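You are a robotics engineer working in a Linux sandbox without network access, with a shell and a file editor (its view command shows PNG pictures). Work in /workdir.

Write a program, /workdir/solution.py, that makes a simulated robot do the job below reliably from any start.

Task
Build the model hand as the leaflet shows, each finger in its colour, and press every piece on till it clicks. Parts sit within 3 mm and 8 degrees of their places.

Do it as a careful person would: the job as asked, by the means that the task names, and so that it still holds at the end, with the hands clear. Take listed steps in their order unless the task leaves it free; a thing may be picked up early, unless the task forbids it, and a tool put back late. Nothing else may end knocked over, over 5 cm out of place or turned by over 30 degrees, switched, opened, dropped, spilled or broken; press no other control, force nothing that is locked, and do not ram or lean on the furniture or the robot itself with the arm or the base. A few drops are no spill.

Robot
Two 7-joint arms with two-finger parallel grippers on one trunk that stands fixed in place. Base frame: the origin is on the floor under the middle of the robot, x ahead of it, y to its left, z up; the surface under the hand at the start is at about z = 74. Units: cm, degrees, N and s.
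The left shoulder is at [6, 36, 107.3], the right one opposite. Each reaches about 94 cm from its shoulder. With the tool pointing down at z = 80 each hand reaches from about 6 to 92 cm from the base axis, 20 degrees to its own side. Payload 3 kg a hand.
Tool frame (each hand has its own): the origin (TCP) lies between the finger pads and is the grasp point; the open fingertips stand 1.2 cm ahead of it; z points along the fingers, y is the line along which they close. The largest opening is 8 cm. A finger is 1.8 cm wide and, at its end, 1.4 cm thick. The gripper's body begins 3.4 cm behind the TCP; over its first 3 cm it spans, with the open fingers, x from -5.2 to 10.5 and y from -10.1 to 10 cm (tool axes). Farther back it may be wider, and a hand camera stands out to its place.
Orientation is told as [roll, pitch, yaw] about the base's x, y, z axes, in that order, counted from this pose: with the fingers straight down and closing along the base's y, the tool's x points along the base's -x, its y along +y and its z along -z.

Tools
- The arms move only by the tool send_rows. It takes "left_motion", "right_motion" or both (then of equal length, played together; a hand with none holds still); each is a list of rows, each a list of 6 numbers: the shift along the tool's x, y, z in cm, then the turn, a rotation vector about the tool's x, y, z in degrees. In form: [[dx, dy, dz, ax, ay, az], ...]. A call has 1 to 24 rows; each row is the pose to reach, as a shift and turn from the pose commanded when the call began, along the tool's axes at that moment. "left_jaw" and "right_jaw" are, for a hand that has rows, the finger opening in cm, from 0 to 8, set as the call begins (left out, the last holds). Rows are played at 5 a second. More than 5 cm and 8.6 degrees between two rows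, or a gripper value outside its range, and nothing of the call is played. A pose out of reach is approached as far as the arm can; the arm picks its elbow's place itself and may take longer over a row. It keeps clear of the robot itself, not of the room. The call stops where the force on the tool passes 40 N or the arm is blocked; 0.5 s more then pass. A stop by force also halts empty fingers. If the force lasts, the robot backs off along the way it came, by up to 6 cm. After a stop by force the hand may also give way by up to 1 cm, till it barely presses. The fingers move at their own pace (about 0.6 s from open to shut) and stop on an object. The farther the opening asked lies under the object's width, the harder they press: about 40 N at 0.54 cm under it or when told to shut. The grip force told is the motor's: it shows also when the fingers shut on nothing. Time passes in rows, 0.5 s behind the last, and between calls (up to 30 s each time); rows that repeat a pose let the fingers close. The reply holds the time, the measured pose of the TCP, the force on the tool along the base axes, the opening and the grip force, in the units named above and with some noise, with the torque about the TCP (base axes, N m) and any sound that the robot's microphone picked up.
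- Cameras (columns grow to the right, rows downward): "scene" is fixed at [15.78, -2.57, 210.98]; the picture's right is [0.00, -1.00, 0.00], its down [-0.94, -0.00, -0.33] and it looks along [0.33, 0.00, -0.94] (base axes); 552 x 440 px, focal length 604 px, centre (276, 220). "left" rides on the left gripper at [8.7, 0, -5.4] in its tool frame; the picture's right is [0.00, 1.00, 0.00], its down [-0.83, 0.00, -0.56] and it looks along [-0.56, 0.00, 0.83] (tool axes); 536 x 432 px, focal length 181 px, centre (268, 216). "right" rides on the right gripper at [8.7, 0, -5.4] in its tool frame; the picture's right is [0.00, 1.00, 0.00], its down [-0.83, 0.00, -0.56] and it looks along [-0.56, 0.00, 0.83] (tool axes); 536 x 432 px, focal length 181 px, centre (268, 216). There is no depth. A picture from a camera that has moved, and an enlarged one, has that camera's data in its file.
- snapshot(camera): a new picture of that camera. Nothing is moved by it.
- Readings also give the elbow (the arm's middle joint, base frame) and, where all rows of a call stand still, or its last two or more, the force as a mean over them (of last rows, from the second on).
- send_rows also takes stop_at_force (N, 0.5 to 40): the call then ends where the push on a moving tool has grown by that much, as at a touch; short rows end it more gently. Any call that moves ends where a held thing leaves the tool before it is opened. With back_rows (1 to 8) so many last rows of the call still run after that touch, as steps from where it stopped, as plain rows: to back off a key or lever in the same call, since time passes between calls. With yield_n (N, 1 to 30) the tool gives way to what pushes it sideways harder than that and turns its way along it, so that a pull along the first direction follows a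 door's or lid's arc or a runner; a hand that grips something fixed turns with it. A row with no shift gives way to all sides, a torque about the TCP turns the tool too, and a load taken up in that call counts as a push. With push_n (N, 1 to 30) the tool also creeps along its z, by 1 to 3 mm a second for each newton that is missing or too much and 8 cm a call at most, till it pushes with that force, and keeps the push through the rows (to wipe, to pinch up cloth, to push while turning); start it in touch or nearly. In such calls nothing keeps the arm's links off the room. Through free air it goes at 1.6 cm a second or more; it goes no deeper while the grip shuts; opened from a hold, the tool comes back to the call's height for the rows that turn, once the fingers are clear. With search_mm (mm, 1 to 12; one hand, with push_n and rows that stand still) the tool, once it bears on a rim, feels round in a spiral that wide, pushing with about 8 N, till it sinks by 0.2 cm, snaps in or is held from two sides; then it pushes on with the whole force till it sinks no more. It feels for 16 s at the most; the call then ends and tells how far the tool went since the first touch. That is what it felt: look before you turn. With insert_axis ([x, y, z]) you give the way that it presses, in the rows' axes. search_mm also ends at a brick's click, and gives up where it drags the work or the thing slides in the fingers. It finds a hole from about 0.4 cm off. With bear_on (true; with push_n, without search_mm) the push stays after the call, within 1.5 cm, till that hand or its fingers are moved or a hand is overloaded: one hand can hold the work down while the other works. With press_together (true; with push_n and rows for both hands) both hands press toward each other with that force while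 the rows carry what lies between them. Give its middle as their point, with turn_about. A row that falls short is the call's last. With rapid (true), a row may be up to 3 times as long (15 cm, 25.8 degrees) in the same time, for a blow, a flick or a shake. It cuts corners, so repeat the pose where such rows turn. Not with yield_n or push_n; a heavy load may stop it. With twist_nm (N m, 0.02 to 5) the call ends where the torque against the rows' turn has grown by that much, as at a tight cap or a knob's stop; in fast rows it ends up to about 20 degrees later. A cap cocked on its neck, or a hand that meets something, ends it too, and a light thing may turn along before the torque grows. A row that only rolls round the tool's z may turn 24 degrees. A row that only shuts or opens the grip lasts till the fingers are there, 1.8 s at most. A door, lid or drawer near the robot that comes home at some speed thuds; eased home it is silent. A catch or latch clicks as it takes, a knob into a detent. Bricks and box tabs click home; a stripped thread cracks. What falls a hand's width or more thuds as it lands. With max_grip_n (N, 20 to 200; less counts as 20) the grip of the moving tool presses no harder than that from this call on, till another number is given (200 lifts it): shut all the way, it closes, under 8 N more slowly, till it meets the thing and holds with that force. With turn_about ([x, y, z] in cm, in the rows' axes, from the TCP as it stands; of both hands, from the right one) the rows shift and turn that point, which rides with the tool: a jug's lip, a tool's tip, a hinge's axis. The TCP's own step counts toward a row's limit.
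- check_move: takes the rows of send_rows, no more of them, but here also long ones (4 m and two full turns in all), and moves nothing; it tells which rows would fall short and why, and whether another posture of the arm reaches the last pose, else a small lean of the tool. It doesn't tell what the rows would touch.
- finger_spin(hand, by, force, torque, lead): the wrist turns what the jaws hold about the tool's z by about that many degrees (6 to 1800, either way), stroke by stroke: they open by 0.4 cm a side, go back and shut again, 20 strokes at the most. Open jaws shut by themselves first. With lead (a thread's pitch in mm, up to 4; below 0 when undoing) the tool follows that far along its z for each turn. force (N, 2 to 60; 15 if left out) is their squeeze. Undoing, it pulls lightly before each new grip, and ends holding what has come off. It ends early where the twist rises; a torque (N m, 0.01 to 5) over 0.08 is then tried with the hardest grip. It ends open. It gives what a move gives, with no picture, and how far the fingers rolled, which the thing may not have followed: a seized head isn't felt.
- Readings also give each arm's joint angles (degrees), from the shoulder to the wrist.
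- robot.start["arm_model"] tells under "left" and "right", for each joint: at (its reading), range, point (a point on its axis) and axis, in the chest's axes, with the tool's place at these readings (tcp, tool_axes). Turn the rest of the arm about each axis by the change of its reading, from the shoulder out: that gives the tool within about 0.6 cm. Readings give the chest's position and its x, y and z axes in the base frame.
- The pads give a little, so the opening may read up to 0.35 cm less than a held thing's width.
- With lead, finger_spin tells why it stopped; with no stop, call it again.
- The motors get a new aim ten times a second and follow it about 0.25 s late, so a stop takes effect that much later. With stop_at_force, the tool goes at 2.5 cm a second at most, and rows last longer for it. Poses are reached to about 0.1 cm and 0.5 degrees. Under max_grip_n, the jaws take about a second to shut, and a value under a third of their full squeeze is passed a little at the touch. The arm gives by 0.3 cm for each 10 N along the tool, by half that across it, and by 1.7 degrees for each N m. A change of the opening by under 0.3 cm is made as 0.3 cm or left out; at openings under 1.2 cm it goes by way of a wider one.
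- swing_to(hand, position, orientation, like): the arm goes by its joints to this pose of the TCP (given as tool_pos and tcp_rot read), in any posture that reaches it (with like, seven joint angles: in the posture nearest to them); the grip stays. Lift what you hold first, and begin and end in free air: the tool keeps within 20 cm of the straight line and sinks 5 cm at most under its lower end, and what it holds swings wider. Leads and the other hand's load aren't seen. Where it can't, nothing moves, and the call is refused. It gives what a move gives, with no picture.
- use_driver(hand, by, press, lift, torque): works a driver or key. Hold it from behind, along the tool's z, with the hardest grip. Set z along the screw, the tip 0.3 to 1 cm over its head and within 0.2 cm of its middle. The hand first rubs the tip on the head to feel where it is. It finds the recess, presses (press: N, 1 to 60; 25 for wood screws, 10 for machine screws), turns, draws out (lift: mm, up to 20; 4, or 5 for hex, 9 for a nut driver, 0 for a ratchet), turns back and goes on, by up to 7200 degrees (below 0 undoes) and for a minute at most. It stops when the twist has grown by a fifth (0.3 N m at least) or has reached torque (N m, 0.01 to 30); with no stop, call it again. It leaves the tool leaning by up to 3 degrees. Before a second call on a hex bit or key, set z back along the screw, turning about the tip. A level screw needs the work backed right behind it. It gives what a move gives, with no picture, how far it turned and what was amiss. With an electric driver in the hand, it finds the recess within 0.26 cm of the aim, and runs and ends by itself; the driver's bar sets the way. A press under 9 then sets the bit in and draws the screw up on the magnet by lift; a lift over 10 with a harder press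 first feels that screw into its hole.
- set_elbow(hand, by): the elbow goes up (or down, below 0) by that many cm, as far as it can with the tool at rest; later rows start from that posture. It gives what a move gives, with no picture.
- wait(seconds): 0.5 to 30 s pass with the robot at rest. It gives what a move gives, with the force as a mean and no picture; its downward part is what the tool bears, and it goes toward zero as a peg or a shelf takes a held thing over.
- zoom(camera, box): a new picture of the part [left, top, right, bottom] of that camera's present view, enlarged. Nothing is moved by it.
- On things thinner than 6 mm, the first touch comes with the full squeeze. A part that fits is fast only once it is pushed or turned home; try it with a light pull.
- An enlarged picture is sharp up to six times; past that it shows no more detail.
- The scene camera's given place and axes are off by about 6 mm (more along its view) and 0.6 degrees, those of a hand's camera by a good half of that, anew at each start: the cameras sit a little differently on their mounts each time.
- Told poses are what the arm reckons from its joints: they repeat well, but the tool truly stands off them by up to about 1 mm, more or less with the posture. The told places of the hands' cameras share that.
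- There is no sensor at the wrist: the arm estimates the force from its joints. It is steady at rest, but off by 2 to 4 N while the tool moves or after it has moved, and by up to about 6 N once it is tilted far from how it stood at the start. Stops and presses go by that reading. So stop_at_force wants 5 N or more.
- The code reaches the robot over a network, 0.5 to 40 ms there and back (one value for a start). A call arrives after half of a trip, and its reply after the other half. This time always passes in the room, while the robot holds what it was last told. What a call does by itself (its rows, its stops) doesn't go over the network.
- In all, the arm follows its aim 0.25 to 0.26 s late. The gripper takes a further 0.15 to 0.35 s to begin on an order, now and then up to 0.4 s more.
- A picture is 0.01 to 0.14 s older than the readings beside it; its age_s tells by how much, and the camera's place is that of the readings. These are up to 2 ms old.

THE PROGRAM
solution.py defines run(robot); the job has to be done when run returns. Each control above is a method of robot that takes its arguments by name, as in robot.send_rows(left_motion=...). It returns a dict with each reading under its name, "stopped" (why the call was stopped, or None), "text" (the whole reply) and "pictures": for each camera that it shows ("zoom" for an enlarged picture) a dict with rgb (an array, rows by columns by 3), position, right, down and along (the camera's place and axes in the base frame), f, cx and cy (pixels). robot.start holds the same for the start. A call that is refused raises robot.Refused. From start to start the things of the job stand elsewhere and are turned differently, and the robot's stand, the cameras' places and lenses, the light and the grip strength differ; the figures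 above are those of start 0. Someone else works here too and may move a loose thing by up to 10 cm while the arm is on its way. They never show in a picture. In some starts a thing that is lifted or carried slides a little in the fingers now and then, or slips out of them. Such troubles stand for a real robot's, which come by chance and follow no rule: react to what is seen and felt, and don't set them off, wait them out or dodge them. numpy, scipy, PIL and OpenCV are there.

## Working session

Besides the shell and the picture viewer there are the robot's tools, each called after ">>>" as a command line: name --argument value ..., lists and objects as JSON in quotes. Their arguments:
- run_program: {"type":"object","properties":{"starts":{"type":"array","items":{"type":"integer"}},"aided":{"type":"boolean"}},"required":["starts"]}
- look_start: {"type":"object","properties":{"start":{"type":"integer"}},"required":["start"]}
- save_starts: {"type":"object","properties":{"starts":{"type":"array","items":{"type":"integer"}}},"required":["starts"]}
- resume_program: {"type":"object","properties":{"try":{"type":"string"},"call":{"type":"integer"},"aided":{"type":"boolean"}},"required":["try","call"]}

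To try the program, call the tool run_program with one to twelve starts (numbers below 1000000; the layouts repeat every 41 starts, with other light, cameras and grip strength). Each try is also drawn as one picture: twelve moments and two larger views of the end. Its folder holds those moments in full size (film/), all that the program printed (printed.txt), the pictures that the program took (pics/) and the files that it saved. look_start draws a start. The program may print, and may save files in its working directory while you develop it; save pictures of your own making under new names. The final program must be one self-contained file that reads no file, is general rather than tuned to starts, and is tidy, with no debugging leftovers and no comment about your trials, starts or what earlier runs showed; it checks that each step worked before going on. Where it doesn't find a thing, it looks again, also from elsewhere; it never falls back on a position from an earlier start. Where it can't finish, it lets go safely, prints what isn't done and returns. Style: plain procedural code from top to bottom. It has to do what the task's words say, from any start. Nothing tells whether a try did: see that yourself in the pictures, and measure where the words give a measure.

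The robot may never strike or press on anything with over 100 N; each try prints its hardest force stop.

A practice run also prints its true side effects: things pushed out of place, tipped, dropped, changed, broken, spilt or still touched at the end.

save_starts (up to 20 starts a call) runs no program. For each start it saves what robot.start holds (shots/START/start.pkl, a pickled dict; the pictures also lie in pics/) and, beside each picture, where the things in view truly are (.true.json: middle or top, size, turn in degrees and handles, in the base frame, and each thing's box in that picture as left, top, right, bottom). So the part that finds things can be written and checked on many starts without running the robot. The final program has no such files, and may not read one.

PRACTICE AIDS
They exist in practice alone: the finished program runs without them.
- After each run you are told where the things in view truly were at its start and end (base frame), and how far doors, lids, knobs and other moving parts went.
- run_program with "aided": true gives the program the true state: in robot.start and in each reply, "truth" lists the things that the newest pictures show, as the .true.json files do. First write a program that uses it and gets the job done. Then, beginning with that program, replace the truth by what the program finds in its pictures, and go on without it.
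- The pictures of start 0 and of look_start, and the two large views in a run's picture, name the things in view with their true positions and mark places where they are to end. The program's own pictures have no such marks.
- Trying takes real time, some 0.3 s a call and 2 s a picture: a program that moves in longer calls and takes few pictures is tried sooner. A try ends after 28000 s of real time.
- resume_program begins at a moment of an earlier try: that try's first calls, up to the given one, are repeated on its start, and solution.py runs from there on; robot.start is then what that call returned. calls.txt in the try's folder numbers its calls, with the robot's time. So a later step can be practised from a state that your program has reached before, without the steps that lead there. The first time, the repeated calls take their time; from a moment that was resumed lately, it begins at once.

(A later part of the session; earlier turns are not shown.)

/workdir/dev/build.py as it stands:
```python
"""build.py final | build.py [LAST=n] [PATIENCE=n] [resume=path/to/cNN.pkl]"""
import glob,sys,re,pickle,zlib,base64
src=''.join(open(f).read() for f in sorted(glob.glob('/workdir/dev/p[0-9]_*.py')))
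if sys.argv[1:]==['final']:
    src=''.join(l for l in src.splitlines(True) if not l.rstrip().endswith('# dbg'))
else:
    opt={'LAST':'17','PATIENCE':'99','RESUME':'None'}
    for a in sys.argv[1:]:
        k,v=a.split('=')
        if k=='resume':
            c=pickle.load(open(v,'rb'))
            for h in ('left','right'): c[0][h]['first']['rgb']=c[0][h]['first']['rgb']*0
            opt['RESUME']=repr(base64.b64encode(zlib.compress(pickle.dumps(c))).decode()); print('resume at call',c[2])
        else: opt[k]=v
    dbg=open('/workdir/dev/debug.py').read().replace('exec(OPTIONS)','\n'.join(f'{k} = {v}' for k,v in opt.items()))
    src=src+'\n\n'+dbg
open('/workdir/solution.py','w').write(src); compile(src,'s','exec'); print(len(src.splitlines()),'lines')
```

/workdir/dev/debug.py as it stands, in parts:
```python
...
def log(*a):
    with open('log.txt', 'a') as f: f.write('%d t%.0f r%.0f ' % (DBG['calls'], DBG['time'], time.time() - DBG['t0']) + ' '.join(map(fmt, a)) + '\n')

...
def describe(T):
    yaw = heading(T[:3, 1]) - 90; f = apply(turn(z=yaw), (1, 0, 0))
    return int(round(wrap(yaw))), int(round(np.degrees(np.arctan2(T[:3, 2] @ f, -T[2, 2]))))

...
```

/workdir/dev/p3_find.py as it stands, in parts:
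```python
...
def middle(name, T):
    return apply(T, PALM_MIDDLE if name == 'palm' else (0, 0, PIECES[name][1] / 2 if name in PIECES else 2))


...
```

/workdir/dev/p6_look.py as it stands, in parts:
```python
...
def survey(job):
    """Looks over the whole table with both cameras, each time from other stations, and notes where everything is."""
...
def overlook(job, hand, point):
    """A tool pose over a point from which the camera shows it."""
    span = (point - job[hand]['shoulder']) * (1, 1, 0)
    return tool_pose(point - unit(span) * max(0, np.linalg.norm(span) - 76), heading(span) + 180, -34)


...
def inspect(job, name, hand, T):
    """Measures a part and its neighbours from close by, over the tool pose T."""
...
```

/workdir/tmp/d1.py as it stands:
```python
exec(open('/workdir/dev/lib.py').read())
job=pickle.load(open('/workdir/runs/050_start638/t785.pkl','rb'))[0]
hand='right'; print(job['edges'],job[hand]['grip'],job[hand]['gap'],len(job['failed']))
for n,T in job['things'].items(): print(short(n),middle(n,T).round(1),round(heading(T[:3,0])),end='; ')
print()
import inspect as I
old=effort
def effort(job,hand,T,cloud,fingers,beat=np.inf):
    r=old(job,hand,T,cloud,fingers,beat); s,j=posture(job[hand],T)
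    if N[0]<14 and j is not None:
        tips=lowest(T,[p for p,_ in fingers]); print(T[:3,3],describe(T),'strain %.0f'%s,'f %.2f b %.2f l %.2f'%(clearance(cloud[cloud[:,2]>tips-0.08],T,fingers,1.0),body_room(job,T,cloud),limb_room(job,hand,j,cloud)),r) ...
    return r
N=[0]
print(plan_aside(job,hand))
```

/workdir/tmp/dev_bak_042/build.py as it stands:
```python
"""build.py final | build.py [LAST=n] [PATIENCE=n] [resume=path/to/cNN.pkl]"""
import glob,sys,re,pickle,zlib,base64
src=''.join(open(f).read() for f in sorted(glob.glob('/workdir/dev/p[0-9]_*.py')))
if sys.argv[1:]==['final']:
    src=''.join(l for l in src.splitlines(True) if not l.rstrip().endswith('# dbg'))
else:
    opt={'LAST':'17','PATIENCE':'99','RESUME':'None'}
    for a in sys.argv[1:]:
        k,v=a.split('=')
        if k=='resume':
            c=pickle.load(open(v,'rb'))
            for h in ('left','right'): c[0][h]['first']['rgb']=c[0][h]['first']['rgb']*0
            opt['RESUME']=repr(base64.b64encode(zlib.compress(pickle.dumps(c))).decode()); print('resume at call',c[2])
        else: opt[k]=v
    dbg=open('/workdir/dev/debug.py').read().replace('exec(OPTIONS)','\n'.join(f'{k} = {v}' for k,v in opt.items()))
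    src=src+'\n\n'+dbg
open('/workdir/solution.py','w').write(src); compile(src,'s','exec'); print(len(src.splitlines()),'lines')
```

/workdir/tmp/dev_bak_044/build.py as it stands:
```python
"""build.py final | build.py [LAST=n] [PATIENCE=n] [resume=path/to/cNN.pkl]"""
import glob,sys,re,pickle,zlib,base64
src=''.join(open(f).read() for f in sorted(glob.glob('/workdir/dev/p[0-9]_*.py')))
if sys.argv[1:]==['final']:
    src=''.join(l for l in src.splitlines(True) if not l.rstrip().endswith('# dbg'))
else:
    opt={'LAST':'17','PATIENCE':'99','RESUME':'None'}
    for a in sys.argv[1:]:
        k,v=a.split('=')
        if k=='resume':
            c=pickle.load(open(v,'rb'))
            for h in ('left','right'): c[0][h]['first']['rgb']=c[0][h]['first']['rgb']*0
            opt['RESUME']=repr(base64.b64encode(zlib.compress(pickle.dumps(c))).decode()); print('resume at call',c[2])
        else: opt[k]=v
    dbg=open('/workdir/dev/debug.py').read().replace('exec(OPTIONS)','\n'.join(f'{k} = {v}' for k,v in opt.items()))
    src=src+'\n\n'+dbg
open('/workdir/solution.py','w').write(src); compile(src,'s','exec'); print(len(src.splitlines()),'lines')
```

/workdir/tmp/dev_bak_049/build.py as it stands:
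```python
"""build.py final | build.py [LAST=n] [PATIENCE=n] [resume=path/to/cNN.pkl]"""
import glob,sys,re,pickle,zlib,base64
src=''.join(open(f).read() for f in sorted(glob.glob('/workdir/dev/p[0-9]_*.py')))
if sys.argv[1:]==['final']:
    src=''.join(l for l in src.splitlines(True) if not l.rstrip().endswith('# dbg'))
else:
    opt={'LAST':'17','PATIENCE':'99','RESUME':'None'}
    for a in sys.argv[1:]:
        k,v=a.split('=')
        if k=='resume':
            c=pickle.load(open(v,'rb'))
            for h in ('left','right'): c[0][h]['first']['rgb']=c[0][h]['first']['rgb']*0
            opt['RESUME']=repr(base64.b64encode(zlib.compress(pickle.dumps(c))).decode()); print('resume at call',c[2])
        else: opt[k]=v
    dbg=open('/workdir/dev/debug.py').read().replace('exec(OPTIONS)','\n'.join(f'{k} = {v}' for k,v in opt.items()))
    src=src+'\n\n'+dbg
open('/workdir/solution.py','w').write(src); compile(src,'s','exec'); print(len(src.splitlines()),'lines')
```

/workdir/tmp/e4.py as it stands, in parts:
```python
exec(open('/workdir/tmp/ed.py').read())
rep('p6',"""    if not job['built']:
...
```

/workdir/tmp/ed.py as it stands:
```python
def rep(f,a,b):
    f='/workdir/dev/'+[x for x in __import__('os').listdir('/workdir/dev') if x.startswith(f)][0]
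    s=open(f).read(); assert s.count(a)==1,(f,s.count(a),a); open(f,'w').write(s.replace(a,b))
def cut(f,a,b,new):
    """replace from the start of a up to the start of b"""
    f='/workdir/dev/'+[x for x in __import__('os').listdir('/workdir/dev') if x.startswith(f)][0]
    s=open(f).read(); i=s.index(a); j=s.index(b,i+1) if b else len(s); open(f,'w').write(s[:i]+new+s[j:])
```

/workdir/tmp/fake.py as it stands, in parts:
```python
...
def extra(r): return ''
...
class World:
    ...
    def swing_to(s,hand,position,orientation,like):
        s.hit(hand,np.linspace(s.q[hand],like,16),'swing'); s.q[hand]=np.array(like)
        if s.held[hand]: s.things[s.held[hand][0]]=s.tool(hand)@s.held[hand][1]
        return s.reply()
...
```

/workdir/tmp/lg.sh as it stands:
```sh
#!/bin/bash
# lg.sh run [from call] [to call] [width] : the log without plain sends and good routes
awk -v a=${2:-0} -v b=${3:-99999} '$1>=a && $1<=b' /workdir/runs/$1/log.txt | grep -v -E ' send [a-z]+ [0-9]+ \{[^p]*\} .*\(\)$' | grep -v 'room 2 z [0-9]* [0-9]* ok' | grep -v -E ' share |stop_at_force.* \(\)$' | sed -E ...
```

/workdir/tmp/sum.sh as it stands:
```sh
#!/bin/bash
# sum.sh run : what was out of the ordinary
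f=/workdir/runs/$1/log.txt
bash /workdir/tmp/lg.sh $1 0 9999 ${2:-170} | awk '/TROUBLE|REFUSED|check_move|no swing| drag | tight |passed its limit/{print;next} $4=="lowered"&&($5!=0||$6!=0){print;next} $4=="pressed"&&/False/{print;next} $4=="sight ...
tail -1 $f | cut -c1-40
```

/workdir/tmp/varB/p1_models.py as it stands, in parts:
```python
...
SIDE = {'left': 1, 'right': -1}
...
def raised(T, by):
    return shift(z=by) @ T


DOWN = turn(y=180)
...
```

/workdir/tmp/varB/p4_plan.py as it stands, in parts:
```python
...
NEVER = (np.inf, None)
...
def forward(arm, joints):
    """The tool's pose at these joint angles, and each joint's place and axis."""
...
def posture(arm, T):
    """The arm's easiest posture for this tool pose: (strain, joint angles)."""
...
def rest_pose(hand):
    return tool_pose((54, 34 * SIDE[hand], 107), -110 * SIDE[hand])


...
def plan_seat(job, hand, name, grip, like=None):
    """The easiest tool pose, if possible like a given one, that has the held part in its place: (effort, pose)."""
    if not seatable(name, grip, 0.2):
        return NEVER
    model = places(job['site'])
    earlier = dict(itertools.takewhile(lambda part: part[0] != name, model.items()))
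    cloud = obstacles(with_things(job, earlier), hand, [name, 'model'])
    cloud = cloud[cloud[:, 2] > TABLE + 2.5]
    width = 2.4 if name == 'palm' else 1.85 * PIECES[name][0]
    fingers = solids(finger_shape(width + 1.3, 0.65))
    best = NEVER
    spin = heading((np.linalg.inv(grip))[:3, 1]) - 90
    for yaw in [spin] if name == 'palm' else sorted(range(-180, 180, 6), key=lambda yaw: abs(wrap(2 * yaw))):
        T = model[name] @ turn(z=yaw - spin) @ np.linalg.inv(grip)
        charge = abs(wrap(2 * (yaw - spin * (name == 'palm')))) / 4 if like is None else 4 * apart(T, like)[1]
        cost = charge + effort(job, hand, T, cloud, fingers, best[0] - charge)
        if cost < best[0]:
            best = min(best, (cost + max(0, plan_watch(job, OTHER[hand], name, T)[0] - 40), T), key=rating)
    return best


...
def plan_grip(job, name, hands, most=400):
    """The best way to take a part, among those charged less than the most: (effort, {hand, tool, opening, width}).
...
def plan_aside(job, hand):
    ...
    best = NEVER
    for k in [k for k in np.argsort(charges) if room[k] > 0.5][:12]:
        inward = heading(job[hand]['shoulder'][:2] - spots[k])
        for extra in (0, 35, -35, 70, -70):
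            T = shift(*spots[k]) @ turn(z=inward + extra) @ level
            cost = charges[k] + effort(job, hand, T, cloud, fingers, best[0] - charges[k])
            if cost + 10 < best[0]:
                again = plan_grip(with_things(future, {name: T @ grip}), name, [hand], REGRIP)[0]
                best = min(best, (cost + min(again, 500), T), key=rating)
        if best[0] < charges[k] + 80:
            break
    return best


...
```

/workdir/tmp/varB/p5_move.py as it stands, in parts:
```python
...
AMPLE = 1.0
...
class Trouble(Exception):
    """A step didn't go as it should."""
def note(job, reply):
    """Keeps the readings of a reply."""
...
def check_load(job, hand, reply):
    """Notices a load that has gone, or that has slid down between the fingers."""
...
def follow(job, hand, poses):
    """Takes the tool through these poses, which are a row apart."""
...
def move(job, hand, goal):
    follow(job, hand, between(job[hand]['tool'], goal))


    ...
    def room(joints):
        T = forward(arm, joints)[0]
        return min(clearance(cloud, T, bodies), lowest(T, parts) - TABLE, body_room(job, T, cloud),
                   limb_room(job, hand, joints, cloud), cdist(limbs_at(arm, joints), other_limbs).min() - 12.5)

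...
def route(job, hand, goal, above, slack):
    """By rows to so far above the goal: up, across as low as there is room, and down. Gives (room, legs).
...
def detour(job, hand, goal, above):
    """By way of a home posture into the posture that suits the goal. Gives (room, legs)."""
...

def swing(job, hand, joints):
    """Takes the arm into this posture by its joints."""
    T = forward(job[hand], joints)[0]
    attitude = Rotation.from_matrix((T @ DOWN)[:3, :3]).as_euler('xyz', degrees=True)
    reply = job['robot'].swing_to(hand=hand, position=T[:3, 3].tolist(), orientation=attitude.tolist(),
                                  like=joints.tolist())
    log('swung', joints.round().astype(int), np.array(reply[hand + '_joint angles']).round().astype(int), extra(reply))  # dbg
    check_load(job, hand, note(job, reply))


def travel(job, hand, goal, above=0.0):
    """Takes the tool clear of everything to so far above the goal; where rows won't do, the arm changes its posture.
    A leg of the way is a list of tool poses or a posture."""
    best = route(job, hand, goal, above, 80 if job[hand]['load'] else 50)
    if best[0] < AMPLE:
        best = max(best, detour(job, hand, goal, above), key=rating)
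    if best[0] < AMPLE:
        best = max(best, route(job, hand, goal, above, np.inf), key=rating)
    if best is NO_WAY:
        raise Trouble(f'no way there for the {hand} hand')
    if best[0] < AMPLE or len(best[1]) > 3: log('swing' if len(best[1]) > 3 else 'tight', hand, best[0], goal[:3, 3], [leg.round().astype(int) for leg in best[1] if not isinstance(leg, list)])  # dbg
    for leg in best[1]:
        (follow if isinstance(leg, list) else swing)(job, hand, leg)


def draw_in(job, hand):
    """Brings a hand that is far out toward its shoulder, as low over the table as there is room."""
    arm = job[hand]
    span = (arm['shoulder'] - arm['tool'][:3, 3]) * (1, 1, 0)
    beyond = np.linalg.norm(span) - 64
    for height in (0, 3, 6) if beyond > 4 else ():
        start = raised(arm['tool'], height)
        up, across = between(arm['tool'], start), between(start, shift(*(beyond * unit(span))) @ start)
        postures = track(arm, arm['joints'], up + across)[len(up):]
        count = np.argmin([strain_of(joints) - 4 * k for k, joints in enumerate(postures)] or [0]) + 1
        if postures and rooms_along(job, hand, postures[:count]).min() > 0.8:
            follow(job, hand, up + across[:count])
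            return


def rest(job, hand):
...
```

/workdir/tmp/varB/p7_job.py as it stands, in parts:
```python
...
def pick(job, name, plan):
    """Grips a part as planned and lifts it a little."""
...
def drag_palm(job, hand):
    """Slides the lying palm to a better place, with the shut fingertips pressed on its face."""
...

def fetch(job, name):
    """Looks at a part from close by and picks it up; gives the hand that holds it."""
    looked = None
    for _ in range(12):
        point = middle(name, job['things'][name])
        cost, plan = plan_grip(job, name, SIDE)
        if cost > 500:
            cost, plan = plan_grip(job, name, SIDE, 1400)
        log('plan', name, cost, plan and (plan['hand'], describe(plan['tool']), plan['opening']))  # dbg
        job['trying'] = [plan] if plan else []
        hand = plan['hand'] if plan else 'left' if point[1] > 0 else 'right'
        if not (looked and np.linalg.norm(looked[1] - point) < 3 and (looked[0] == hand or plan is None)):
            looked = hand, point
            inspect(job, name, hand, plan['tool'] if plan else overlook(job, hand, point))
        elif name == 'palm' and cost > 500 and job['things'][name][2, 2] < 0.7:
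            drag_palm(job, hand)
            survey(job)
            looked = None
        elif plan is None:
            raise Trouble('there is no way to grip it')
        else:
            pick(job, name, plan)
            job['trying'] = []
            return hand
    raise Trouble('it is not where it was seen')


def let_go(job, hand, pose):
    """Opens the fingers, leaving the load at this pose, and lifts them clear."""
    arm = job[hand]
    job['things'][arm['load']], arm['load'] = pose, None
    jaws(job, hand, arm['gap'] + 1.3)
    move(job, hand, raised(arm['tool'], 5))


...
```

```bash
cd /workdir; python - <<'E'
exec(open('/workdir/tmp/ed.py').read())
cut('p5',"def swing(job, hand, joints):","def draw_in",'''def swing(job, hand, joints):
    """Takes the arm into this posture by its joints; False if the robot finds no way."""
    T = forward(job[hand], joints)[0]
    attitude = Rotation.from_matrix((T @ DOWN)[:3, :3]).as_euler('xyz', degrees=True)
    try:
        reply = job['robot'].swing_to(hand=hand, position=T[:3, 3].tolist(), orientation=attitude.tolist(),
                                      like=joints.tolist())
    except job['robot'].Refused:
        return False
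    log('swung', joints.round().astype(int), np.array(reply[hand + '_joint angles']).round().astype(int), extra(reply))  # dbg
    check_load(job, hand, note(job, reply))
    return True


def find_way(job, hand, goal, above):
    """The legs of a way to so far above the goal, or None. Where rows won't do, the arm changes its posture."""
    best = route(job, hand, goal, above, 80 if job[hand]['load'] else 50)
    if best[0] < AMPLE:
        best = max(best, detour(job, hand, goal, above), key=rating)
    if best[0] < AMPLE:
        best = max(best, route(job, hand, goal, above, np.inf), key=rating)
    if best[1] is not None and (best[0] < AMPLE or len(best[1]) > 3): log('swing' if len(best[1]) > 3 else 'tight', hand, best[0], goal[:3, 3], [leg.round().astype(int) for leg in best[1] if not isinstance(leg, list)])  # dbg
    return best[1]


def take_way(job, hand, legs):
    """Goes along these legs, each a list of tool poses or a posture; False if there is no getting to the end."""
    for leg in legs or ():
        if isinstance(leg, list):
            follow(job, hand, leg)
        elif not swing(job, hand, leg):
            return False
    return legs is not None


def travel(job, hand, goal, above=0.0):
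    """Takes the tool clear of everything to so far above the goal, if need be by way of its resting place."""
    if take_way(job, hand, find_way(job, hand, goal, above)):
        return
    log('no swing or way', hand)  # dbg
    if not take_way(job, hand, route(job, hand, rest_pose(hand), 0, np.inf)[1]):
        move(job, hand, raised(job[hand]['tool'], 3))
    if not take_way(job, hand, find_way(job, hand, goal, above)):
        raise Trouble(f'no way there for the {hand} hand')


''')
rep('p4',"""    best = NEVER
    for k in [k for k in np.argsort(charges) if room[k] > 0.5][:12]:
""","""    best, tried = NEVER, 0
    for k in [k for k in np.argsort(charges) if room[k] > 0.5]:
""")
rep('p4',"""                best = min(best, (cost + min(again, 500), T), key=rating)
        if best[0] < charges[k] + 80:
""","""                best, tried = min(best, (cost + min(again, 500), T), key=rating), tried + 1
        if best[0] < charges[k] + 80 or tried > 40:
""")
cut('p7',"def fetch(job, name):","def let_go",'''def fetch(job, name):
    """Looks at a part from close by, with the hand that is to take it, and picks it up; gives that hand."""
    looked = {}
    for _ in range(12):
        point = middle(name, job['things'][name])
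        looked = {hand: seen for hand, seen in looked.items() if np.linalg.norm(seen - point) < 3}
        cost, plan = plan_grip(job, name, SIDE)
        if cost > 500:
            cost, plan = plan_grip(job, name, SIDE, 1400)
        log('plan', name, cost, plan and (plan['hand'], describe(plan['tool']), plan['opening']))  # dbg
        job['trying'] = [plan] if plan else []
        hand = plan['hand'] if plan else 'left' if point[1] > 0 else 'right'
        if hand not in looked:
            looked[hand] = point
            inspect(job, name, hand, plan['tool'] if plan else overlook(job, hand, point))
        elif name == 'palm' and cost > 500 and job['things'][name][2, 2] < 0.7:
            drag_palm(job, hand)
            survey(job)
            looked = {}
        elif plan is None:
            raise Trouble('there is no way to grip it')
        else:
            pick(job, name, plan)
            job['trying'] = []
            return hand
    raise Trouble('it is not where it was seen')


''')
E
sed -i 's/^old=effort/old=effort; t0=time.time()/; s/^N=\[0\]/N=[99]/' tmp/d1.py; echo "print(time.time()-t0)" >> tmp/d1.py; python tmp/d1.py | tail -6; python dev/build.py LAST=12 resume=runs/050_start641/c10.pkl
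```

```text
leaflet [82.   4.5 76. ] 0; long board [62.9 16.5 76. ] 90; short board [ 58.6 -32.1  76. ] 68; rack [ 76.5 -24.9  76. ] 90; rt [55.1 13.8 75. ] 177; om [ 70.5 -31.1  74.9] 85; ot [48.7  6.7 74.8] -14; ok [71.9 30.9 75. ] 91; yk [ 88.5 -22.7  75. ] -139; yt [ 75.8 -40.1  74.9] 126; ym [56.4 28.3 74.9] -168; gk [ 57.1 -41.4  75.4] 24; gm [77.4 22.2 74.9] -32; gt [50.1 36.  75. ] 50; bk [ 53.3 -26.9  74.9] 67; bm [ 50.  -19.   74.8] -175; bt [48.5 11.2 74.8] 84; stand [48.2 -6.2 76. ] 0; palm [47.5 -6.2 84.7] 0; 
(np.float64(90.16715721731), array([[ -0.02,  -1.  ,  -0.  ,  69.74],
       [ -1.  ,   0.02,  -0.  , -14.57],
       [  0.  ,   0.  ,  -1.  ,  75.32],
       [  0.  ,   0.  ,   0.  ,   1.  ]]))
3.0213944911956787
resume at call 392
2093 lines
```

>>> resume_program --try "050_start641" --call 392 --aided true

```text
start 641: the program ran to its end; ended at 631 s after 80 calls; force stops 0; side effects: none; picture: runs/051_start641/film.png
truly, at the start (base frame, cm): wrist stand middle [45.2, 13.7, 77.8], turned -96.0 degrees; printed palm middle [78.5, -33.2, 75.2], turned -107.0 degrees; red knuckle joint middle [77.6, 7.5, 75.0], turned 158.0 degrees; red finger tip middle [71.5, 36.5, 74.9], turned -131.0 degrees; orange knuckle joint middle [76.6, 23.6, 74.9], turned -28.0 degrees; orange finger joint middle [69.7, 3.2, 74.9], turned 106.0 degrees; orange finger tip middle [73.3, 33.2, 74.8], turned 54.0 degrees; yellow knuckle joint middle [40.8, -25.8, 74.9], turned -25.0 degrees; yellow finger joint middle [52.9, -4.1, 74.9], turned 134.0 degrees; yellow finger tip middle [66.5, -18.0, 75.7], turned -12.0 degrees; green knuckle joint middle [65.9, -36.9, 74.9], turned -176.0 degrees; green finger joint middle [51.5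, 31.5, 74.9], turned -74.0 degrees; green finger tip middle [57.6, 13.8, 75.7], turned -164.0 degrees; blue knuckle joint middle [50.2, -14.8, 74.9], turned -122.0 degrees; blue finger joint middle [54.4, -11.4, 74.8], turned -114.0 degrees; blue finger tip middle [73.6, 16.0, 74.7], turned 19.0 degrees
truly, at the end (base frame, cm): wrist stand middle [43.0, 10.1, 77.8], turned 0.0 degrees; printed palm middle [41.3, 10.1, 85.0], turned 0.0 degrees; red knuckle joint middle [36.2, 10.1, 85.8], turned 72.0 degrees; red finger tip middle [36.2, 10.1, 88.3], turned 100.0 degrees; orange knuckle joint middle [39.6, 10.0, 90.8], turned -65.0 degrees; orange finger joint middle [39.6, 10.0, 93.7], turned 139.0 degrees; orange finger tip middle [73.3, 33.2, 74.8], turned 54.0 degrees; yellow knuckle joint middle [41.9, 10.1, 91.3], turned -107.0 degrees; yellow finger joint middle [41.8, 10.1, 94.6], turned -105.0 degrees; yellow finger tip middle [66.5, -18.0, 75.7], turned -12.0 degrees; green knuckle joint middle [44.2, 10.1, 90.8], turned -100.0 degrees; green finger joint middle [44.2, 10.1, 93.9], turned -90.0 degrees; green finger tip middle [57.6, 13.8, 75.7], turned -164.0 degrees; blue knuckle joint middle [46.5, 10.1, 89.8], turned -93.0 degrees; blue finger joint middle [46.5, 10.1, 92.3], turned -95.0 degrees; blue finger tip middle [73.6, 16.0, 74.7], turned 19.0 degrees
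The model hand is built.
```

```bash
cd /workdir; d=$(ls -d runs/051*); head -c 100000 $d/log.txt | cut -c1-170 | sed -n 18,48p; for s in 577 632 633 637 639 640 648 649 650 651; do echo == $s; bash tmp/sum.sh 050_start$s 150 | grep -v "swing\|slipped" | head -14; done
```

```text
407 t544 r723 send left 3 {stop_at_force:12} [51.56 31.45 75.66] off [0.08 0.2 ] 3.23 [  10   29   -9  132 -134    5  -28] ()
408 t545 r724 send left 1 {left_jaw:0.00} [51.56 31.45 75.66] off [0. 0.] 1.67 [  10   29   -9  132 -134    5  -28] ()
408 t545 r724 picked (green middle) 0.08 1.67 1.80
409 t546 r726 send left 2 {} [51.55 31.35 78.59] off [0.12 0.  ] 1.67 [  16   25  -15  134 -127    1  -34] ()
409 t546 r726 seat (green middle) 31.64 (180 66)
409 t546 r726 route left roll -16 room -0.30 z 124 1 [  30   20  -32  138 -113   -3  -49]
409 t546 r726 route left roll 344 room -0.30 z 124 1 [  30   20  -32  138 -113   -3  -49]
409 t546 r726 detour left 1.50
409 t546 r726 swing left 1.50 [44.86 10.07 93.77] ([  5  10   0 135   0  35 -34] [   5   10    0  135    0   35 -159] [  16   10  -11  135    3   35 -161])
410 t547 r728 send left 3 {} [51.56 31.41 81.63] off [0.07 0.  ] 1.67 [  25   21  -27  137 -117   -2  -45] ()
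411 t547 r729 REFUSED swing_to it found no way there; nothing moved
411 t547 r729 no swing or way left
411 t547 r729 route left roll 54 room 2 z 84 1 ok
413 t548 r731 send left 2 {} [51.58 31.34 84.15] off [0.08 0.1 ] 1.67 [ 44  20 -47 142 -99  -7 -62] ()
414 t551 r736 send left 12 {} [ 53.92  34.01 107.01] off [0.08 0.14] 1.67 [  21  -12  -18  132   -4   60 -104] ()
414 t551 r736 route left roll -70 room 2 z 101 1 ok
416 t556 r744 send left 20 {} [ 44.97  10.03 101.44] off [0.12 0.15] 1.67 [  25   28   -3   94   24  120 -159] ()
417 t557 r745 send left 2 {} [44.85 10.14 99.01] off [0.09 0.04] 1.67 [  27   30   -5   96   24  118 -161] ()
418 t557 r748 sight 0.52 [ 0.   -0.03 -0.02] [-0.    0.    0.02] ((stand [42.93 10.04 77.78] 0 0 err [-0.07 -0.06 -0.02] 0.00 0))
419 t558 r749 send right 1 {right_jaw:8.00} [ 54.17 -33.96 107.02] off [0.01 0.  ] 7.99 [ -35  -13   36  131    9   61 -115] ()
419 t558 r749 route right roll -28 room 2 z 98 1 ok
421 t561 r753 send right 9 {} [41.82 -6.93 97.67] off [0.17 0.45] 7.99 [-12 -17  50 150  62  36 -94] ()
422 t562 r755 send left 2 {} [44.89 10.   95.97] off [0.07 0.04] 1.67 [  27   33   -4   96   24  114 -162] ()
423 t562 r758 sight 0.71 [-0.05  0.01 -0.06] [-0.  0. -0.] ((stand [42.88 10.04 77.74] 0 0 err [-0.12 -0.06 -0.06] 0.00 0))
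423 t562 r758 grip (green middle) 0.85 1 [ 0.04 -0.    0.17] [-0.01 -0.33  0.01] ((gm [43.97 10.   95.95] 99 0 err [-0.13 -0.1  -0.05] -90.00 1))
424 t563 r761 send left 4 {} [44.89 10.03 95.09] off [0.07 0.2 ] 1.67 [  27   33   -4   96   24  113 -162] ()
425 t566 r768 send left 9 {stop_at_force:12} [44.93 10.02 94.07] off [0.75 0.31] 1.67 [  26   34   -4   96   24  112 -163] (stopped in row 8 (left hand): the force on the
425 t566 r768 lowered 0 0 [-0.02 -0.02  0.2 ]
426 t568 r777 send left 8 {push_n:22 insert_axis:(0.91 0.00 0.41)} [45.05  9.99 93.84] off [0.26 0.47] 1.67 [  26   35   -4   96   24  113 -163] (heard: snap)
426 t568 r777 pressed (green middle) (180 66) [ 0.1  -0.05 -0.03] True
427 t569 r782 send left 2 {} [45.02  9.99 93.84] off [0.09 0.11] 1.67 [  26   35   -4   96   24  113 -163] ()
== 577
61 t82 r142 TROUBLE palm the fingers met something on the way down
92 t114 r234 drag ([76.06 -18.07 78.39] [76.06 -8.07 78.39] (-166 -15) 11)
218 t323 r665 sight 0.32 [0.16 -0.03 0.03] [0. 0. 0.] ((stand [46. 10.03 77.83] 0 0 err [0.1 -0.07 0.03] 0.00 0))
226 t332 r684 lowered 0 1 [-0.01 -0.17 0.91]
228 t335 r689 lowered 0 -1 [-0.13 0.19 0.93]
230 t338 r694 lowered 1 0 [-0.13 -0.04 0.6 ]
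563 t796 r1334 sight 0.38 [0. 0.12 -0.02] [-0. -0. 0.06] ((stand [46.03 10.06 77.78] 0 0 err [0.13 0.06 -0.02] 0.00 0))
654 t914 r1510 plan (blue middle) 366.86 (right (-172 -24) 4.30)
748 t1033 r1694 sight 0.27 [0. 0.08 0.01] [-0. 0. 0.] ((stand [46.08 10.02 77.81] 0 0 err [0.18 0.02 0.01] 0.00 0))
1031 t1439 r2288 send right 10 {} [ 54.0
== 632
91 t130 r237 lowered 0 1 [0.03 -0.2 1.15]
93 t135 r247 lowered 0 -1 [-0.07 0.12 -0.06]
120 t170 r304 sight 0.32 [-0.08 -0.01 -0.01] [0. -0.02 0. ] ((stand [47.95 -9.93 77.79] 0 0 err [0.05 0.07 -0.01] 0.00 0))
186 t261 r453 plan (red tip) 361.39 (left (-6 -35) 4.40)
221 t310 r532 sight 0.37 [-0. 0.24 -0.01] [-0. -0.01 -0.01] ((stand [48.05 -9.97 77.79] 0 0 err [0.15 0.03 -0.01] 0.00 0))
255 t347 r588 sight 0.36 [-0. 0.06 -0.08] [-0.01 0.05 0.01] ((stand [47.91 -9.94 77.72] 0 0 err [0.01 0.06 -0.08] 0.00 0))
718 t949 r1528 sight 0.34 [-0.01 0.1 -0. ] [-0. -0. -0.] ((stand [47.98 -9.95 77.8 ] 0 0 err [0.08 0.05 -0. ] 0.00 0))
752 t989 r1603 sight 0.28 [0. -0.12 -0.07] [-0. -0.03 0.02] ((stand [47.95 -10.09 77.73] 0 0 err [0.05 -0.09 -0.07] 0.00 0))
785 t1030 r1683 sight 0.37 [-0.12 0.21 -0.04] [0. 0.03 -0.01] ((stand [47.94 -9.86 77.76] 0 0 err [0.04 0.14 -0.04] 0.00 0))
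939 t1225 r2027 send right 7 {} [ 54.02 
== 633
74 t102 r210 lowered 0 1 [0.02 0.14 1.3 ]
76 t107 r217 lowered 0 -1 [0.03 -0.06 0.19]
112 t169 r307 sight 0.31 [0.06 -0.05 0.02] [0. 0. 0.] ((stand [47.89 -0.05 77.82] 0 0 err [-0.11 0.05 0.02] 0.00 0))
176 t259 r462 sight 0.39 [-0. -0. -0.01] [0. 0. 0.] ((stand [48.06 -0.01 77.79] 0 0 err [0.06 0.09 -0.01] 0.00 0))
211 t312 r538 sight 0.31 [-0.11 0.01 -0.03] [-0.01 -0. 0.02] ((stand [47.9 -0. 77.77] 0 0 err [-0.1 0.1 -0.03] -1.00 0))
381 t547 r894 sight 0.28 [0. 0. -0.06] [0. -0. -0.] ((stand [47.86 -0.09 77.74] -1 0 err [-0.14 0.01 -0.06] -1.00 0))
385 t551 r901 grip (orange middle) 0.56 16 [0.01 0. 0.13] [0.01 -0.79 -0.01] ((om [44.33 -0.05 95.85] 74 1 err [-0.07 0.05 -0.05] -88.00 1))
439 t626 r1002 sight 0.32 [0. 0.03 -0.02] [-0. 0.01 0.03] ((stand [47.85 -0.06 77.78] -1 0 err [-0.15 0.04 -0.02] -1.00 0))
558 t781 r1244 plan (orange tip) 364.96 (left (159 -35) 3.29)
753 t1061 r1673 send right 8 {} [ 53.93 
== 637
106 t135 r236 sight 0.31 [0.04 0.04 0.07] [0. 0. 0.] ((stand [47.93 -2.03 77.87] 0 0 err [-0.17 0.07 0.07] 0.00 0))
141 t187 r317 sight 0.33 [0. -0.11 0.03] [-0. 0.02 -0.01] ((stand [48. -2.16 77.83] 0 0 err [-0.1 -0.06 0.03] 0.00 0))
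291 t380 r579 TROUBLE (orange knuckle) it is not where it was seen
521 t691 r1074 inspected (orange middle) 0.00 False ()
521 t691 r1074 TROUBLE (orange middle) it is not where it was seen
565 t749 r1163 sight 0.29 [0. -0.12 -0.1 ] [0. 0. -0.01] ((stand [47.79 -2.07 77.7 ] 0 0 err [-0.31 0.03 -0.1 ] 0.00 0))
933 t1236 r1972 send right 7 {} [ 53.93 
== 639
145 t227 r410 sight 0.34 [-0.17 0.03 0.03] [0. 0. 0.] ((stand [42.85 -9.96 77.83] 0 0 err [-0.25 -0.16 0.03] 0.00 0))
552 t784 r1196 sight 0.34 [0.01 -0.12 0.01] [-0. -0.02 0.04] ((stand [43. -9.99 77.81] 0 0 err [-0. -0.19 0.01] 0.00 0))
683 t959 r1458 sight 0.26 [-0. -0.09 0.01] [-0. 0.01 0.03] ((stand [43.01 -9.89 77.81] 0 0 err [0.01 -0.09 0.01] 0.00 0))
714 t997 r1525 sight 0.36 [0.02 -0.12 -0. ] [-0. 0.01 0.03] ((stand [42.99 -10.01 77.8 ] 0 0 err [-0.01 -0.21 -0. ] 0.00 0))
833 t1139 r1767 send right 7 {} [ 54.   
== 640
89 t145 r265 lowered 0 1 [0.09 -0.07 1.12]
91 t150 r274 lowered 0 -1 [-0. 0.05 -0.03]
118 t182 r328 sight 0.35 [-0.08 0.03 -0.01] [-0. -0. -0.] ((stand [48.11 -10.19 77.79] 0 0 err [-0.09 0.01 -0.01] 0.00 0))
153 t220 r389 sight 0.38 [-0.01 -0.01 -0. ] [0. 0.01 0.01] ((stand [48.22 -10.19 77.8 ] 0 0 err [0.12 0.01 -0. ] 0.00 0))
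365 t508 r876 plan (orange middle) 402.60 (right (16 -35) 4.74)
402 t562 r958 sight 0.31 [0. 0.01 -0.05] [-0. 0.01 -0.01] ((stand [48.06 -10.13 77.75] 0 0 err [-0.14 0.07 -0.05] 0.00 0))
686 t946 r1619 send right 7 {} [ 53.95 -
== 648
141 t194 r362 sight 0.31 [-0. 0.07 0.08] [0. 0. 0.] ((stand [47.94 -8.09 77.88] 0 0 err [-0.16 -0.09 0.08] 0.00 0))
212 t291 r508 sight 0.37 [0.01 -0.08 0.04] [0. 0.01 0. ] ((stand [48.14 -8.05 77.84] 0 0 err [0.04 -0.05 0.04] 0.00 0))
232 t317 r554 plan (yellow knuckle) 332.27 (right (-39 -35) 4.63)
258 t359 r623 pressed (yellow knuckle) (-180 55) [0.08 0.01 0.34] False
272 t372 r656 pressed (yellow knuckle) (-180 55) [0.05 -0.02 0.44] False
273 t373 r658 TROUBLE (yellow knuckle) it doesn't click home
466 t634 r1035 sight 0.23 [0.01 -0.18 0. ] [-0. -0. 0.01] ((stand [48.03 -8.12 77.8 ] 0 0 err [-0.07 -0.12 0. ] 0.00 0))
504 t680 r1106 sight 0.26 [-0. 0.05 -0.03] [-0. 0.02 -0.01] ((stand [48.08 -8.07 77.77] 0 0 err [-0.02 -0.07 -0.03] 0.00 0))
516 t693 r1136 check_move left hand would fall short: row 5 (row 5: the arm is stretched; short by 5.5 cm and 12.0 degrees; another posture of the arm
607 t831 r1328 lowered 0 1 [0.06 -0.28 0.9 ]
609 t834 r1340 lowered 0 -1 [0.01 0.05 0.02]
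638 t880 r1402 sight 0.26 [0. -0.05 -0.03] [0. -0.03 -0.01] ((stand [48.09 -8.15 77.78] 0 0 err [-0.01 -0.15 -0.02] 0.00 0))
672 t928 r1493 sight 0.26 [0. 0.17 0.01] [-0. 0.03 -0.01] ((stand [48.06 -7.98 77.82] 0 0 err [-0.04 0.02 0.02] 0.00 0))
765 t1041 r1702 send right 7 {} [ 53.91 
== 649
88 t129 r243 lowered 0 1 [0.08 -0.16 1.23]
90 t133 r251 lowered 0 -1 [-0.04 0.06 0.04]
138 t206 r359 sight 0.34 [-0.11 -0.04 -0.06] [-0. -0.06 -0. ] ((stand [48.01 -9.91 77.74] 0 0 err [0.11 -0.01 -0.06] 0.00 0))
302 t437 r711 plan (blue knuckle) 371.73 (right (-153 -35) 5.44)
398 t569 r887 sight 0.16 [0. -0. -0.01] [-0. 0.02 0.02] ((stand [47.92 -10. 77.79] 0 0 err [0.02 -0.1 -0.01] -1.00 0))
654 t940 r1416 sight 0.18 [-0. -0.09 0.03] [0. 0. -0.02] ((stand [48.06 -9.99 77.83] 0 0 err [0.16 -0.09 0.03] -1.00 0))
773 t1092 r1676 send right 7 {} [ 53.94 
== 650
117 t168 r276 sight 0.31 [0.07 -0.12 -0. ] [-0. -0. 0.] ((stand [47.91 1.93 77.8 ] 0 0 err [0.01 -0.07 -0. ] 0.00 0))
347 t470 r730 sight 0.20 [0. 0. 0.01] [0. 0.01 0.01] ((stand [47.95 1.91 77.81] 0 0 err [0.05 -0.09 0.01] 0.00 0))
377 t513 r804 sight 0.37 [0. 0.09 -0.07] [-0. -0.01 0.01] ((stand [47.97 1.99 77.73] 0 0 err [0.07 -0.01 -0.07] 0.00 0))
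510 t692 r1082 sight 0.27 [-0. 0.04 -0.07] [0. -0.01 0.02] ((stand [47.96 1.97 77.73] 0 0 err [0.06 -0.03 -0.07] 0.00 0))
673 t930 r1470 send right 8 {} [ 53.94 -
== 651
53 t86 r179 plan palm 452.95 (right (-127 -60) 5.11)
101 t153 r298 lowered 0 1 [0. 0.09 1.2 ]
103 t156 r304 lowered 0 -1 [-0.03 -0.06 1.12]
105 t159 r308 lowered 1 0 [0.23 -0.01 1.37]
107 t163 r317 lowered -1 0 [-0.14 0.01 0.11]
164 t251 r455 sight 0.29 [-0.02 -0.1 -0.02] [-0. 0.01 -0. ] ((stand [47.95 -10.13 77.78] 0 0 err [-0.05 -0.13 -0.02] 0.00 0))
396 t596 r938 plan (orange middle) 345.99 (left (-48 20) 3.20)
431 t645 r992 sight 0.39 [0.02 -0.16 -0.06] [0. -0. -0.01] ((stand [47.74 -10.16 77.74] 0 0 err [-0.16 -0.16 -0.06] 0.00 0))
489 t722 r1097 sight 0.27 [-0. 0.17 -0.03] [0. 0. -0.] ((stand [47.82 -9.99 77.77] 0 0 err [-0.08 0.01 -0.03] 0.00 0))
618 t907 r1376 sight 0.17 [0. -0.03 -0.03] [-0. 0.03 0.01] ((stand [47.85 -10.12 77.77] 0 0 err [-0.05 -0.12 -0.03] 0.00 0))
658 t972 r1468 sight 0.26 [0. 0.1 -0. ] [0. 0.04 -0.04] ((stand [47.82 -9.99 77.8 ] 0 0 err [-0.08 0.01 -0. ] 0.00 0))
804 t1176 r1795 send right 7 {} [ 54.04 
```

```bash
cd /workdir; bash tmp/lg.sh 050_start637 170 292 130 | grep " plan " | head -8; echo; bash tmp/lg.sh 050_start648 232 312 210 | grep -v "surveyed\| palm (\| s (" | head -44; echo; bash tmp/lg.sh 050_start577 45 62 200
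```

```text
176 t230 r390 plan (orange knuckle) 238.35 (left (133 -24) 3.36)
187 t244 r410 plan (orange knuckle) 254.18 (right (133 -35) 3.36)
199 t260 r432 plan (orange knuckle) 238.32 (left (133 -24) 3.36)
210 t274 r451 plan (orange knuckle) 254.02 (right (133 -35) 3.36)
222 t289 r471 plan (orange knuckle) 238.81 (left (133 -24) 3.36)
233 t303 r489 plan (orange knuckle) 253.97 (right (133 -35) 3.36)
245 t320 r509 plan (orange knuckle) 238.58 (left (133 -24) 3.36)
256 t334 r529 plan (orange knuckle) 253.73 (right (133 -35) 3.36)

232 t317 r552 inspected (yellow knuckle) 1.00 [0.16 2.45] ((yk [59.66 -20.5 75.85] 21 90 err [-0.04 0.1 0.05] 21.00 90))
232 t317 r554 plan (yellow knuckle) 332.27 (right (-39 -35) 4.63)
240 t330 r567 picked (yellow knuckle) 0.09 1.83 3.23
241 t331 r568 seat (yellow knuckle) 28.49 (-180 55)
241 t331 r569 route right roll -141 room -0.30 z 125 1 [25 20 -17 68 29 127 110]
247 t343 r588 sight 0.45 [0. 0.09 -0. ] [0. -0. -0.02] ((stand [48.02 -7.96 77.8 ] 0 0 err [-0.08 0.04 -0. ] 0.00 0))
254 t351 r604 sight 0.80 [0.01 -0.1 0.01] [0.02 -0. 0.01] ((stand [48.02 -8.06 77.81] 0 0 err [-0.08 -0.06 0.01] 0.00 0))
254 t351 r604 grip (yellow knuckle) 0.73 1 [-0.42 0. -0.4 ] [0. 0.4 -0. ] ((yk [46.85 -8.1 94.04] -89 0 err [-0.05 0. -0.06] -89.00 1))
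256 t354 r613 send right 9 {stop_at_force:12} [47.53 -7.99 90.25] off [0.95 0.25] 1.80 [8 38 20 96 12 98 -154] ( touch8
256 t354 r613 lowered 0 0 [0.07 -0. 0.39]
257 t357 r618 send right 8 {push_n:22 insert_axis:(0.82 0.00 0.57)} [47.54 -7.98 90.21] off [0.04 0.21] 1.80 [8 38 20 96 12 98 -154] ()
258 t359 r623 send right 8 {push_n:30 insert_axis:(0.82 0.00 0.57)} [47.54 -7.98 90.2 ] off [0.01 0.1 ] 1.80 [8 38 20 96 12 98 -154] ()
258 t359 r623 pressed (yellow knuckle) (-180 55) [0.08 0.01 0.34] False
259 t360 r626 seat (yellow knuckle) 132.55 (-180 55)
264 t363 r633 sight 0.49 [0. 0.02 -0.03] [0. -0. -0.02] ((stand [48.01 -7.94 77.77] 0 0 err [-0.09 0.06 -0.03] 0.00 0))
268 t365 r638 sight 0.80 [0.01 -0.1 0. ] [0.02 -0. 0. ] ((stand [48.02 -8.04 77.8 ] 0 0 err [-0.08 -0.04 0. ] 0.00 0))
268 t365 r638 grip (yellow knuckle) 0.77 1 [-0.1 0. -0.02] [0. -0.49 -0.01] ((yk [46.8 -8.05 93.48] 103 1 err [-0.1 0.05 -0.02] -89.00 2))
270 t368 r645 send right 9 {stop_at_force:12} [47.52 -7.98 90.27] off [1.05 0.43] 1.80 [7 37 21 97 12 97 -154] ( touch7
270 t368 r645 lowered 0 0 [0.03 -0.01 0.5 ]
271 t370 r651 send right 8 {push_n:22 insert_axis:(0.82 0.00 0.58)} [47.53 -7.97 90.22] off [0.05 0.31] 1.80 [7 38 21 96 12 97 -154] ()
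272 t372 r656 send right 8 {push_n:30 insert_axis:(0.82 0.00 0.58)} [47.54 -7.99 90.21] off [0.02 0.14] 1.80 [7 38 21 96 12 98 -154] ()
272 t372 r656 pressed (yellow knuckle) (-180 55) [0.05 -0.02 0.44] False
273 t373 r658 TROUBLE (yellow knuckle) it doesn't click home
273 t373 r658 press_on:1851 < add_part:1890 < do_step:1947
275 t376 r664 aside (yellow knuckle) ([50.81 -38.98 75.63] (107 -35))
282 t389 r685 send right 3 {stop_at_force:8} [50.8 -39.02 75.56] off [0.04 0.34] 1.80 [-3 26 4 138 -85 36 -27] ( touch3
311 t410 r734 plan (yellow knuckle) 9.94 (right (106 -45) 3.30)

46 t63 r118 STEP 16
46 t63 r118 plan palm 228.14 (right (61 0) 3.81)
54 t74 r133 inspected palm 0.88 [0.19 1.29] ((palm [75.02 -19.87 75.88] 86 84 err [-0.08 -0.17 0.08] 86.00 84))
54 t74 r133 plan palm 208.68 (right (61 0) 3.82)
60 t81 r140 picked palm 0.62 3.80 2.42
61 t82 r142 TROUBLE palm the fingers met something on the way down
61 t82 r142 pick:1628 < fetch:1679 < add_part:1887 < do_step:1947
```

```bash
cd /workdir; ls; wc -l dev/p*.py; cat dev/build.py; cat tmp/sum.sh tmp/lg.sh tmp/ed.py
```

```text
dev
pics
runs
scenes
shots
solution.py
start0
tmp
   191 dev/p1_models.py
   216 dev/p2_see.py
   285 dev/p3_find.py
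   436 dev/p4_plan.py
   263 dev/p5_move.py
   237 dev/p6_look.py
   375 dev/p7_job.py
  2003 total
"""build.py final | build.py [LAST=n] [PATIENCE=n] [resume=path/to/cNN.pkl]"""
import glob,sys,re,pickle,zlib,base64
src=''.join(open(f).read() for f in sorted(glob.glob('/workdir/dev/p[0-9]_*.py')))
if sys.argv[1:]==['final']:
    src=''.join(l for l in src.splitlines(True) if not l.rstrip().endswith('# dbg'))
else:
    opt={'LAST':'17','PATIENCE':'99','RESUME':'None'}
    for a in sys.argv[1:]:
        k,v=a.split('=')
        if k=='resume':
            c=pickle.load(open(v,'rb'))
            for h in ('left','right'): c[0][h]['first']['rgb']=c[0][h]['first']['rgb']*0
            opt['RESUME']=repr(base64.b64encode(zlib.compress(pickle.dumps(c))).decode()); print('resume at call',c[2])
        else: opt[k]=v
    dbg=open('/workdir/dev/debug.py').read().replace('exec(OPTIONS)','\n'.join(f'{k} = {v}' for k,v in opt.items()))
    src=src+'\n\n'+dbg
open('/workdir/solution.py','w').write(src); compile(src,'s','exec'); print(len(src.splitlines()),'lines')
#!/bin/bash
# sum.sh run : what was out of the ordinary
f=/workdir/runs/$1/log.txt
bash /workdir/tmp/lg.sh $1 0 9999 ${2:-170} | awk '/TROUBLE|REFUSED|check_move|no swing| drag | tight |passed its limit/{print;next} $4=="lowered"&&($5!=0||$6!=0){print;next} $4=="pressed"&&/False/{print;next} $4=="sight"&&$5<0.4{print;next} $4=="swing"&&$6<1{print;next} $4=="grip"{q=($5=="palm")?$6:$7; if(q<0.6)print; next} $4=="inspected"{q=($5=="palm"||$5=="stand")?$6:$7; if(q<0.6)print;next} $4=="picked"{if(c>330)print p; next} $4=="plan"{p=$0; c=($5=="palm"||$5=="stand")?$6:$7}'
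tail -1 $f | cut -c1-40
#!/bin/bash
# lg.sh run [from call] [to call] [width] : the log without plain sends and good routes
awk -v a=${2:-0} -v b=${3:-99999} '$1>=a && $1<=b' /workdir/runs/$1/log.txt | grep -v -E ' send [a-z]+ [0-9]+ \{[^p]*\} .*\(\)$' | grep -v 'room 2 z [0-9]* [0-9]* ok' | grep -v -E ' share |stop_at_force.* \(\)$' | sed -E 's/ +/ /g; s/\[ /[/g; s/ ?stopped in row ([0-9]+) \([a-z]+ hand\): the force on the tool changed.*/ touch\1/; s/; the commanded pose.*//' | cut -c1-${4:-250}
def rep(f,a,b):
    f='/workdir/dev/'+[x for x in __import__('os').listdir('/workdir/dev') if x.startswith(f)][0]
    s=open(f).read(); assert s.count(a)==1,(f,s.count(a),a); open(f,'w').write(s.replace(a,b))
def cut(f,a,b,new):
    """replace from the start of a up to the start of b"""
    f='/workdir/dev/'+[x for x in __import__('os').listdir('/workdir/dev') if x.startswith(f)][0]
    s=open(f).read(); i=s.index(a); j=s.index(b,i+1) if b else len(s); open(f,'w').write(s[:i]+new+s[j:])
```

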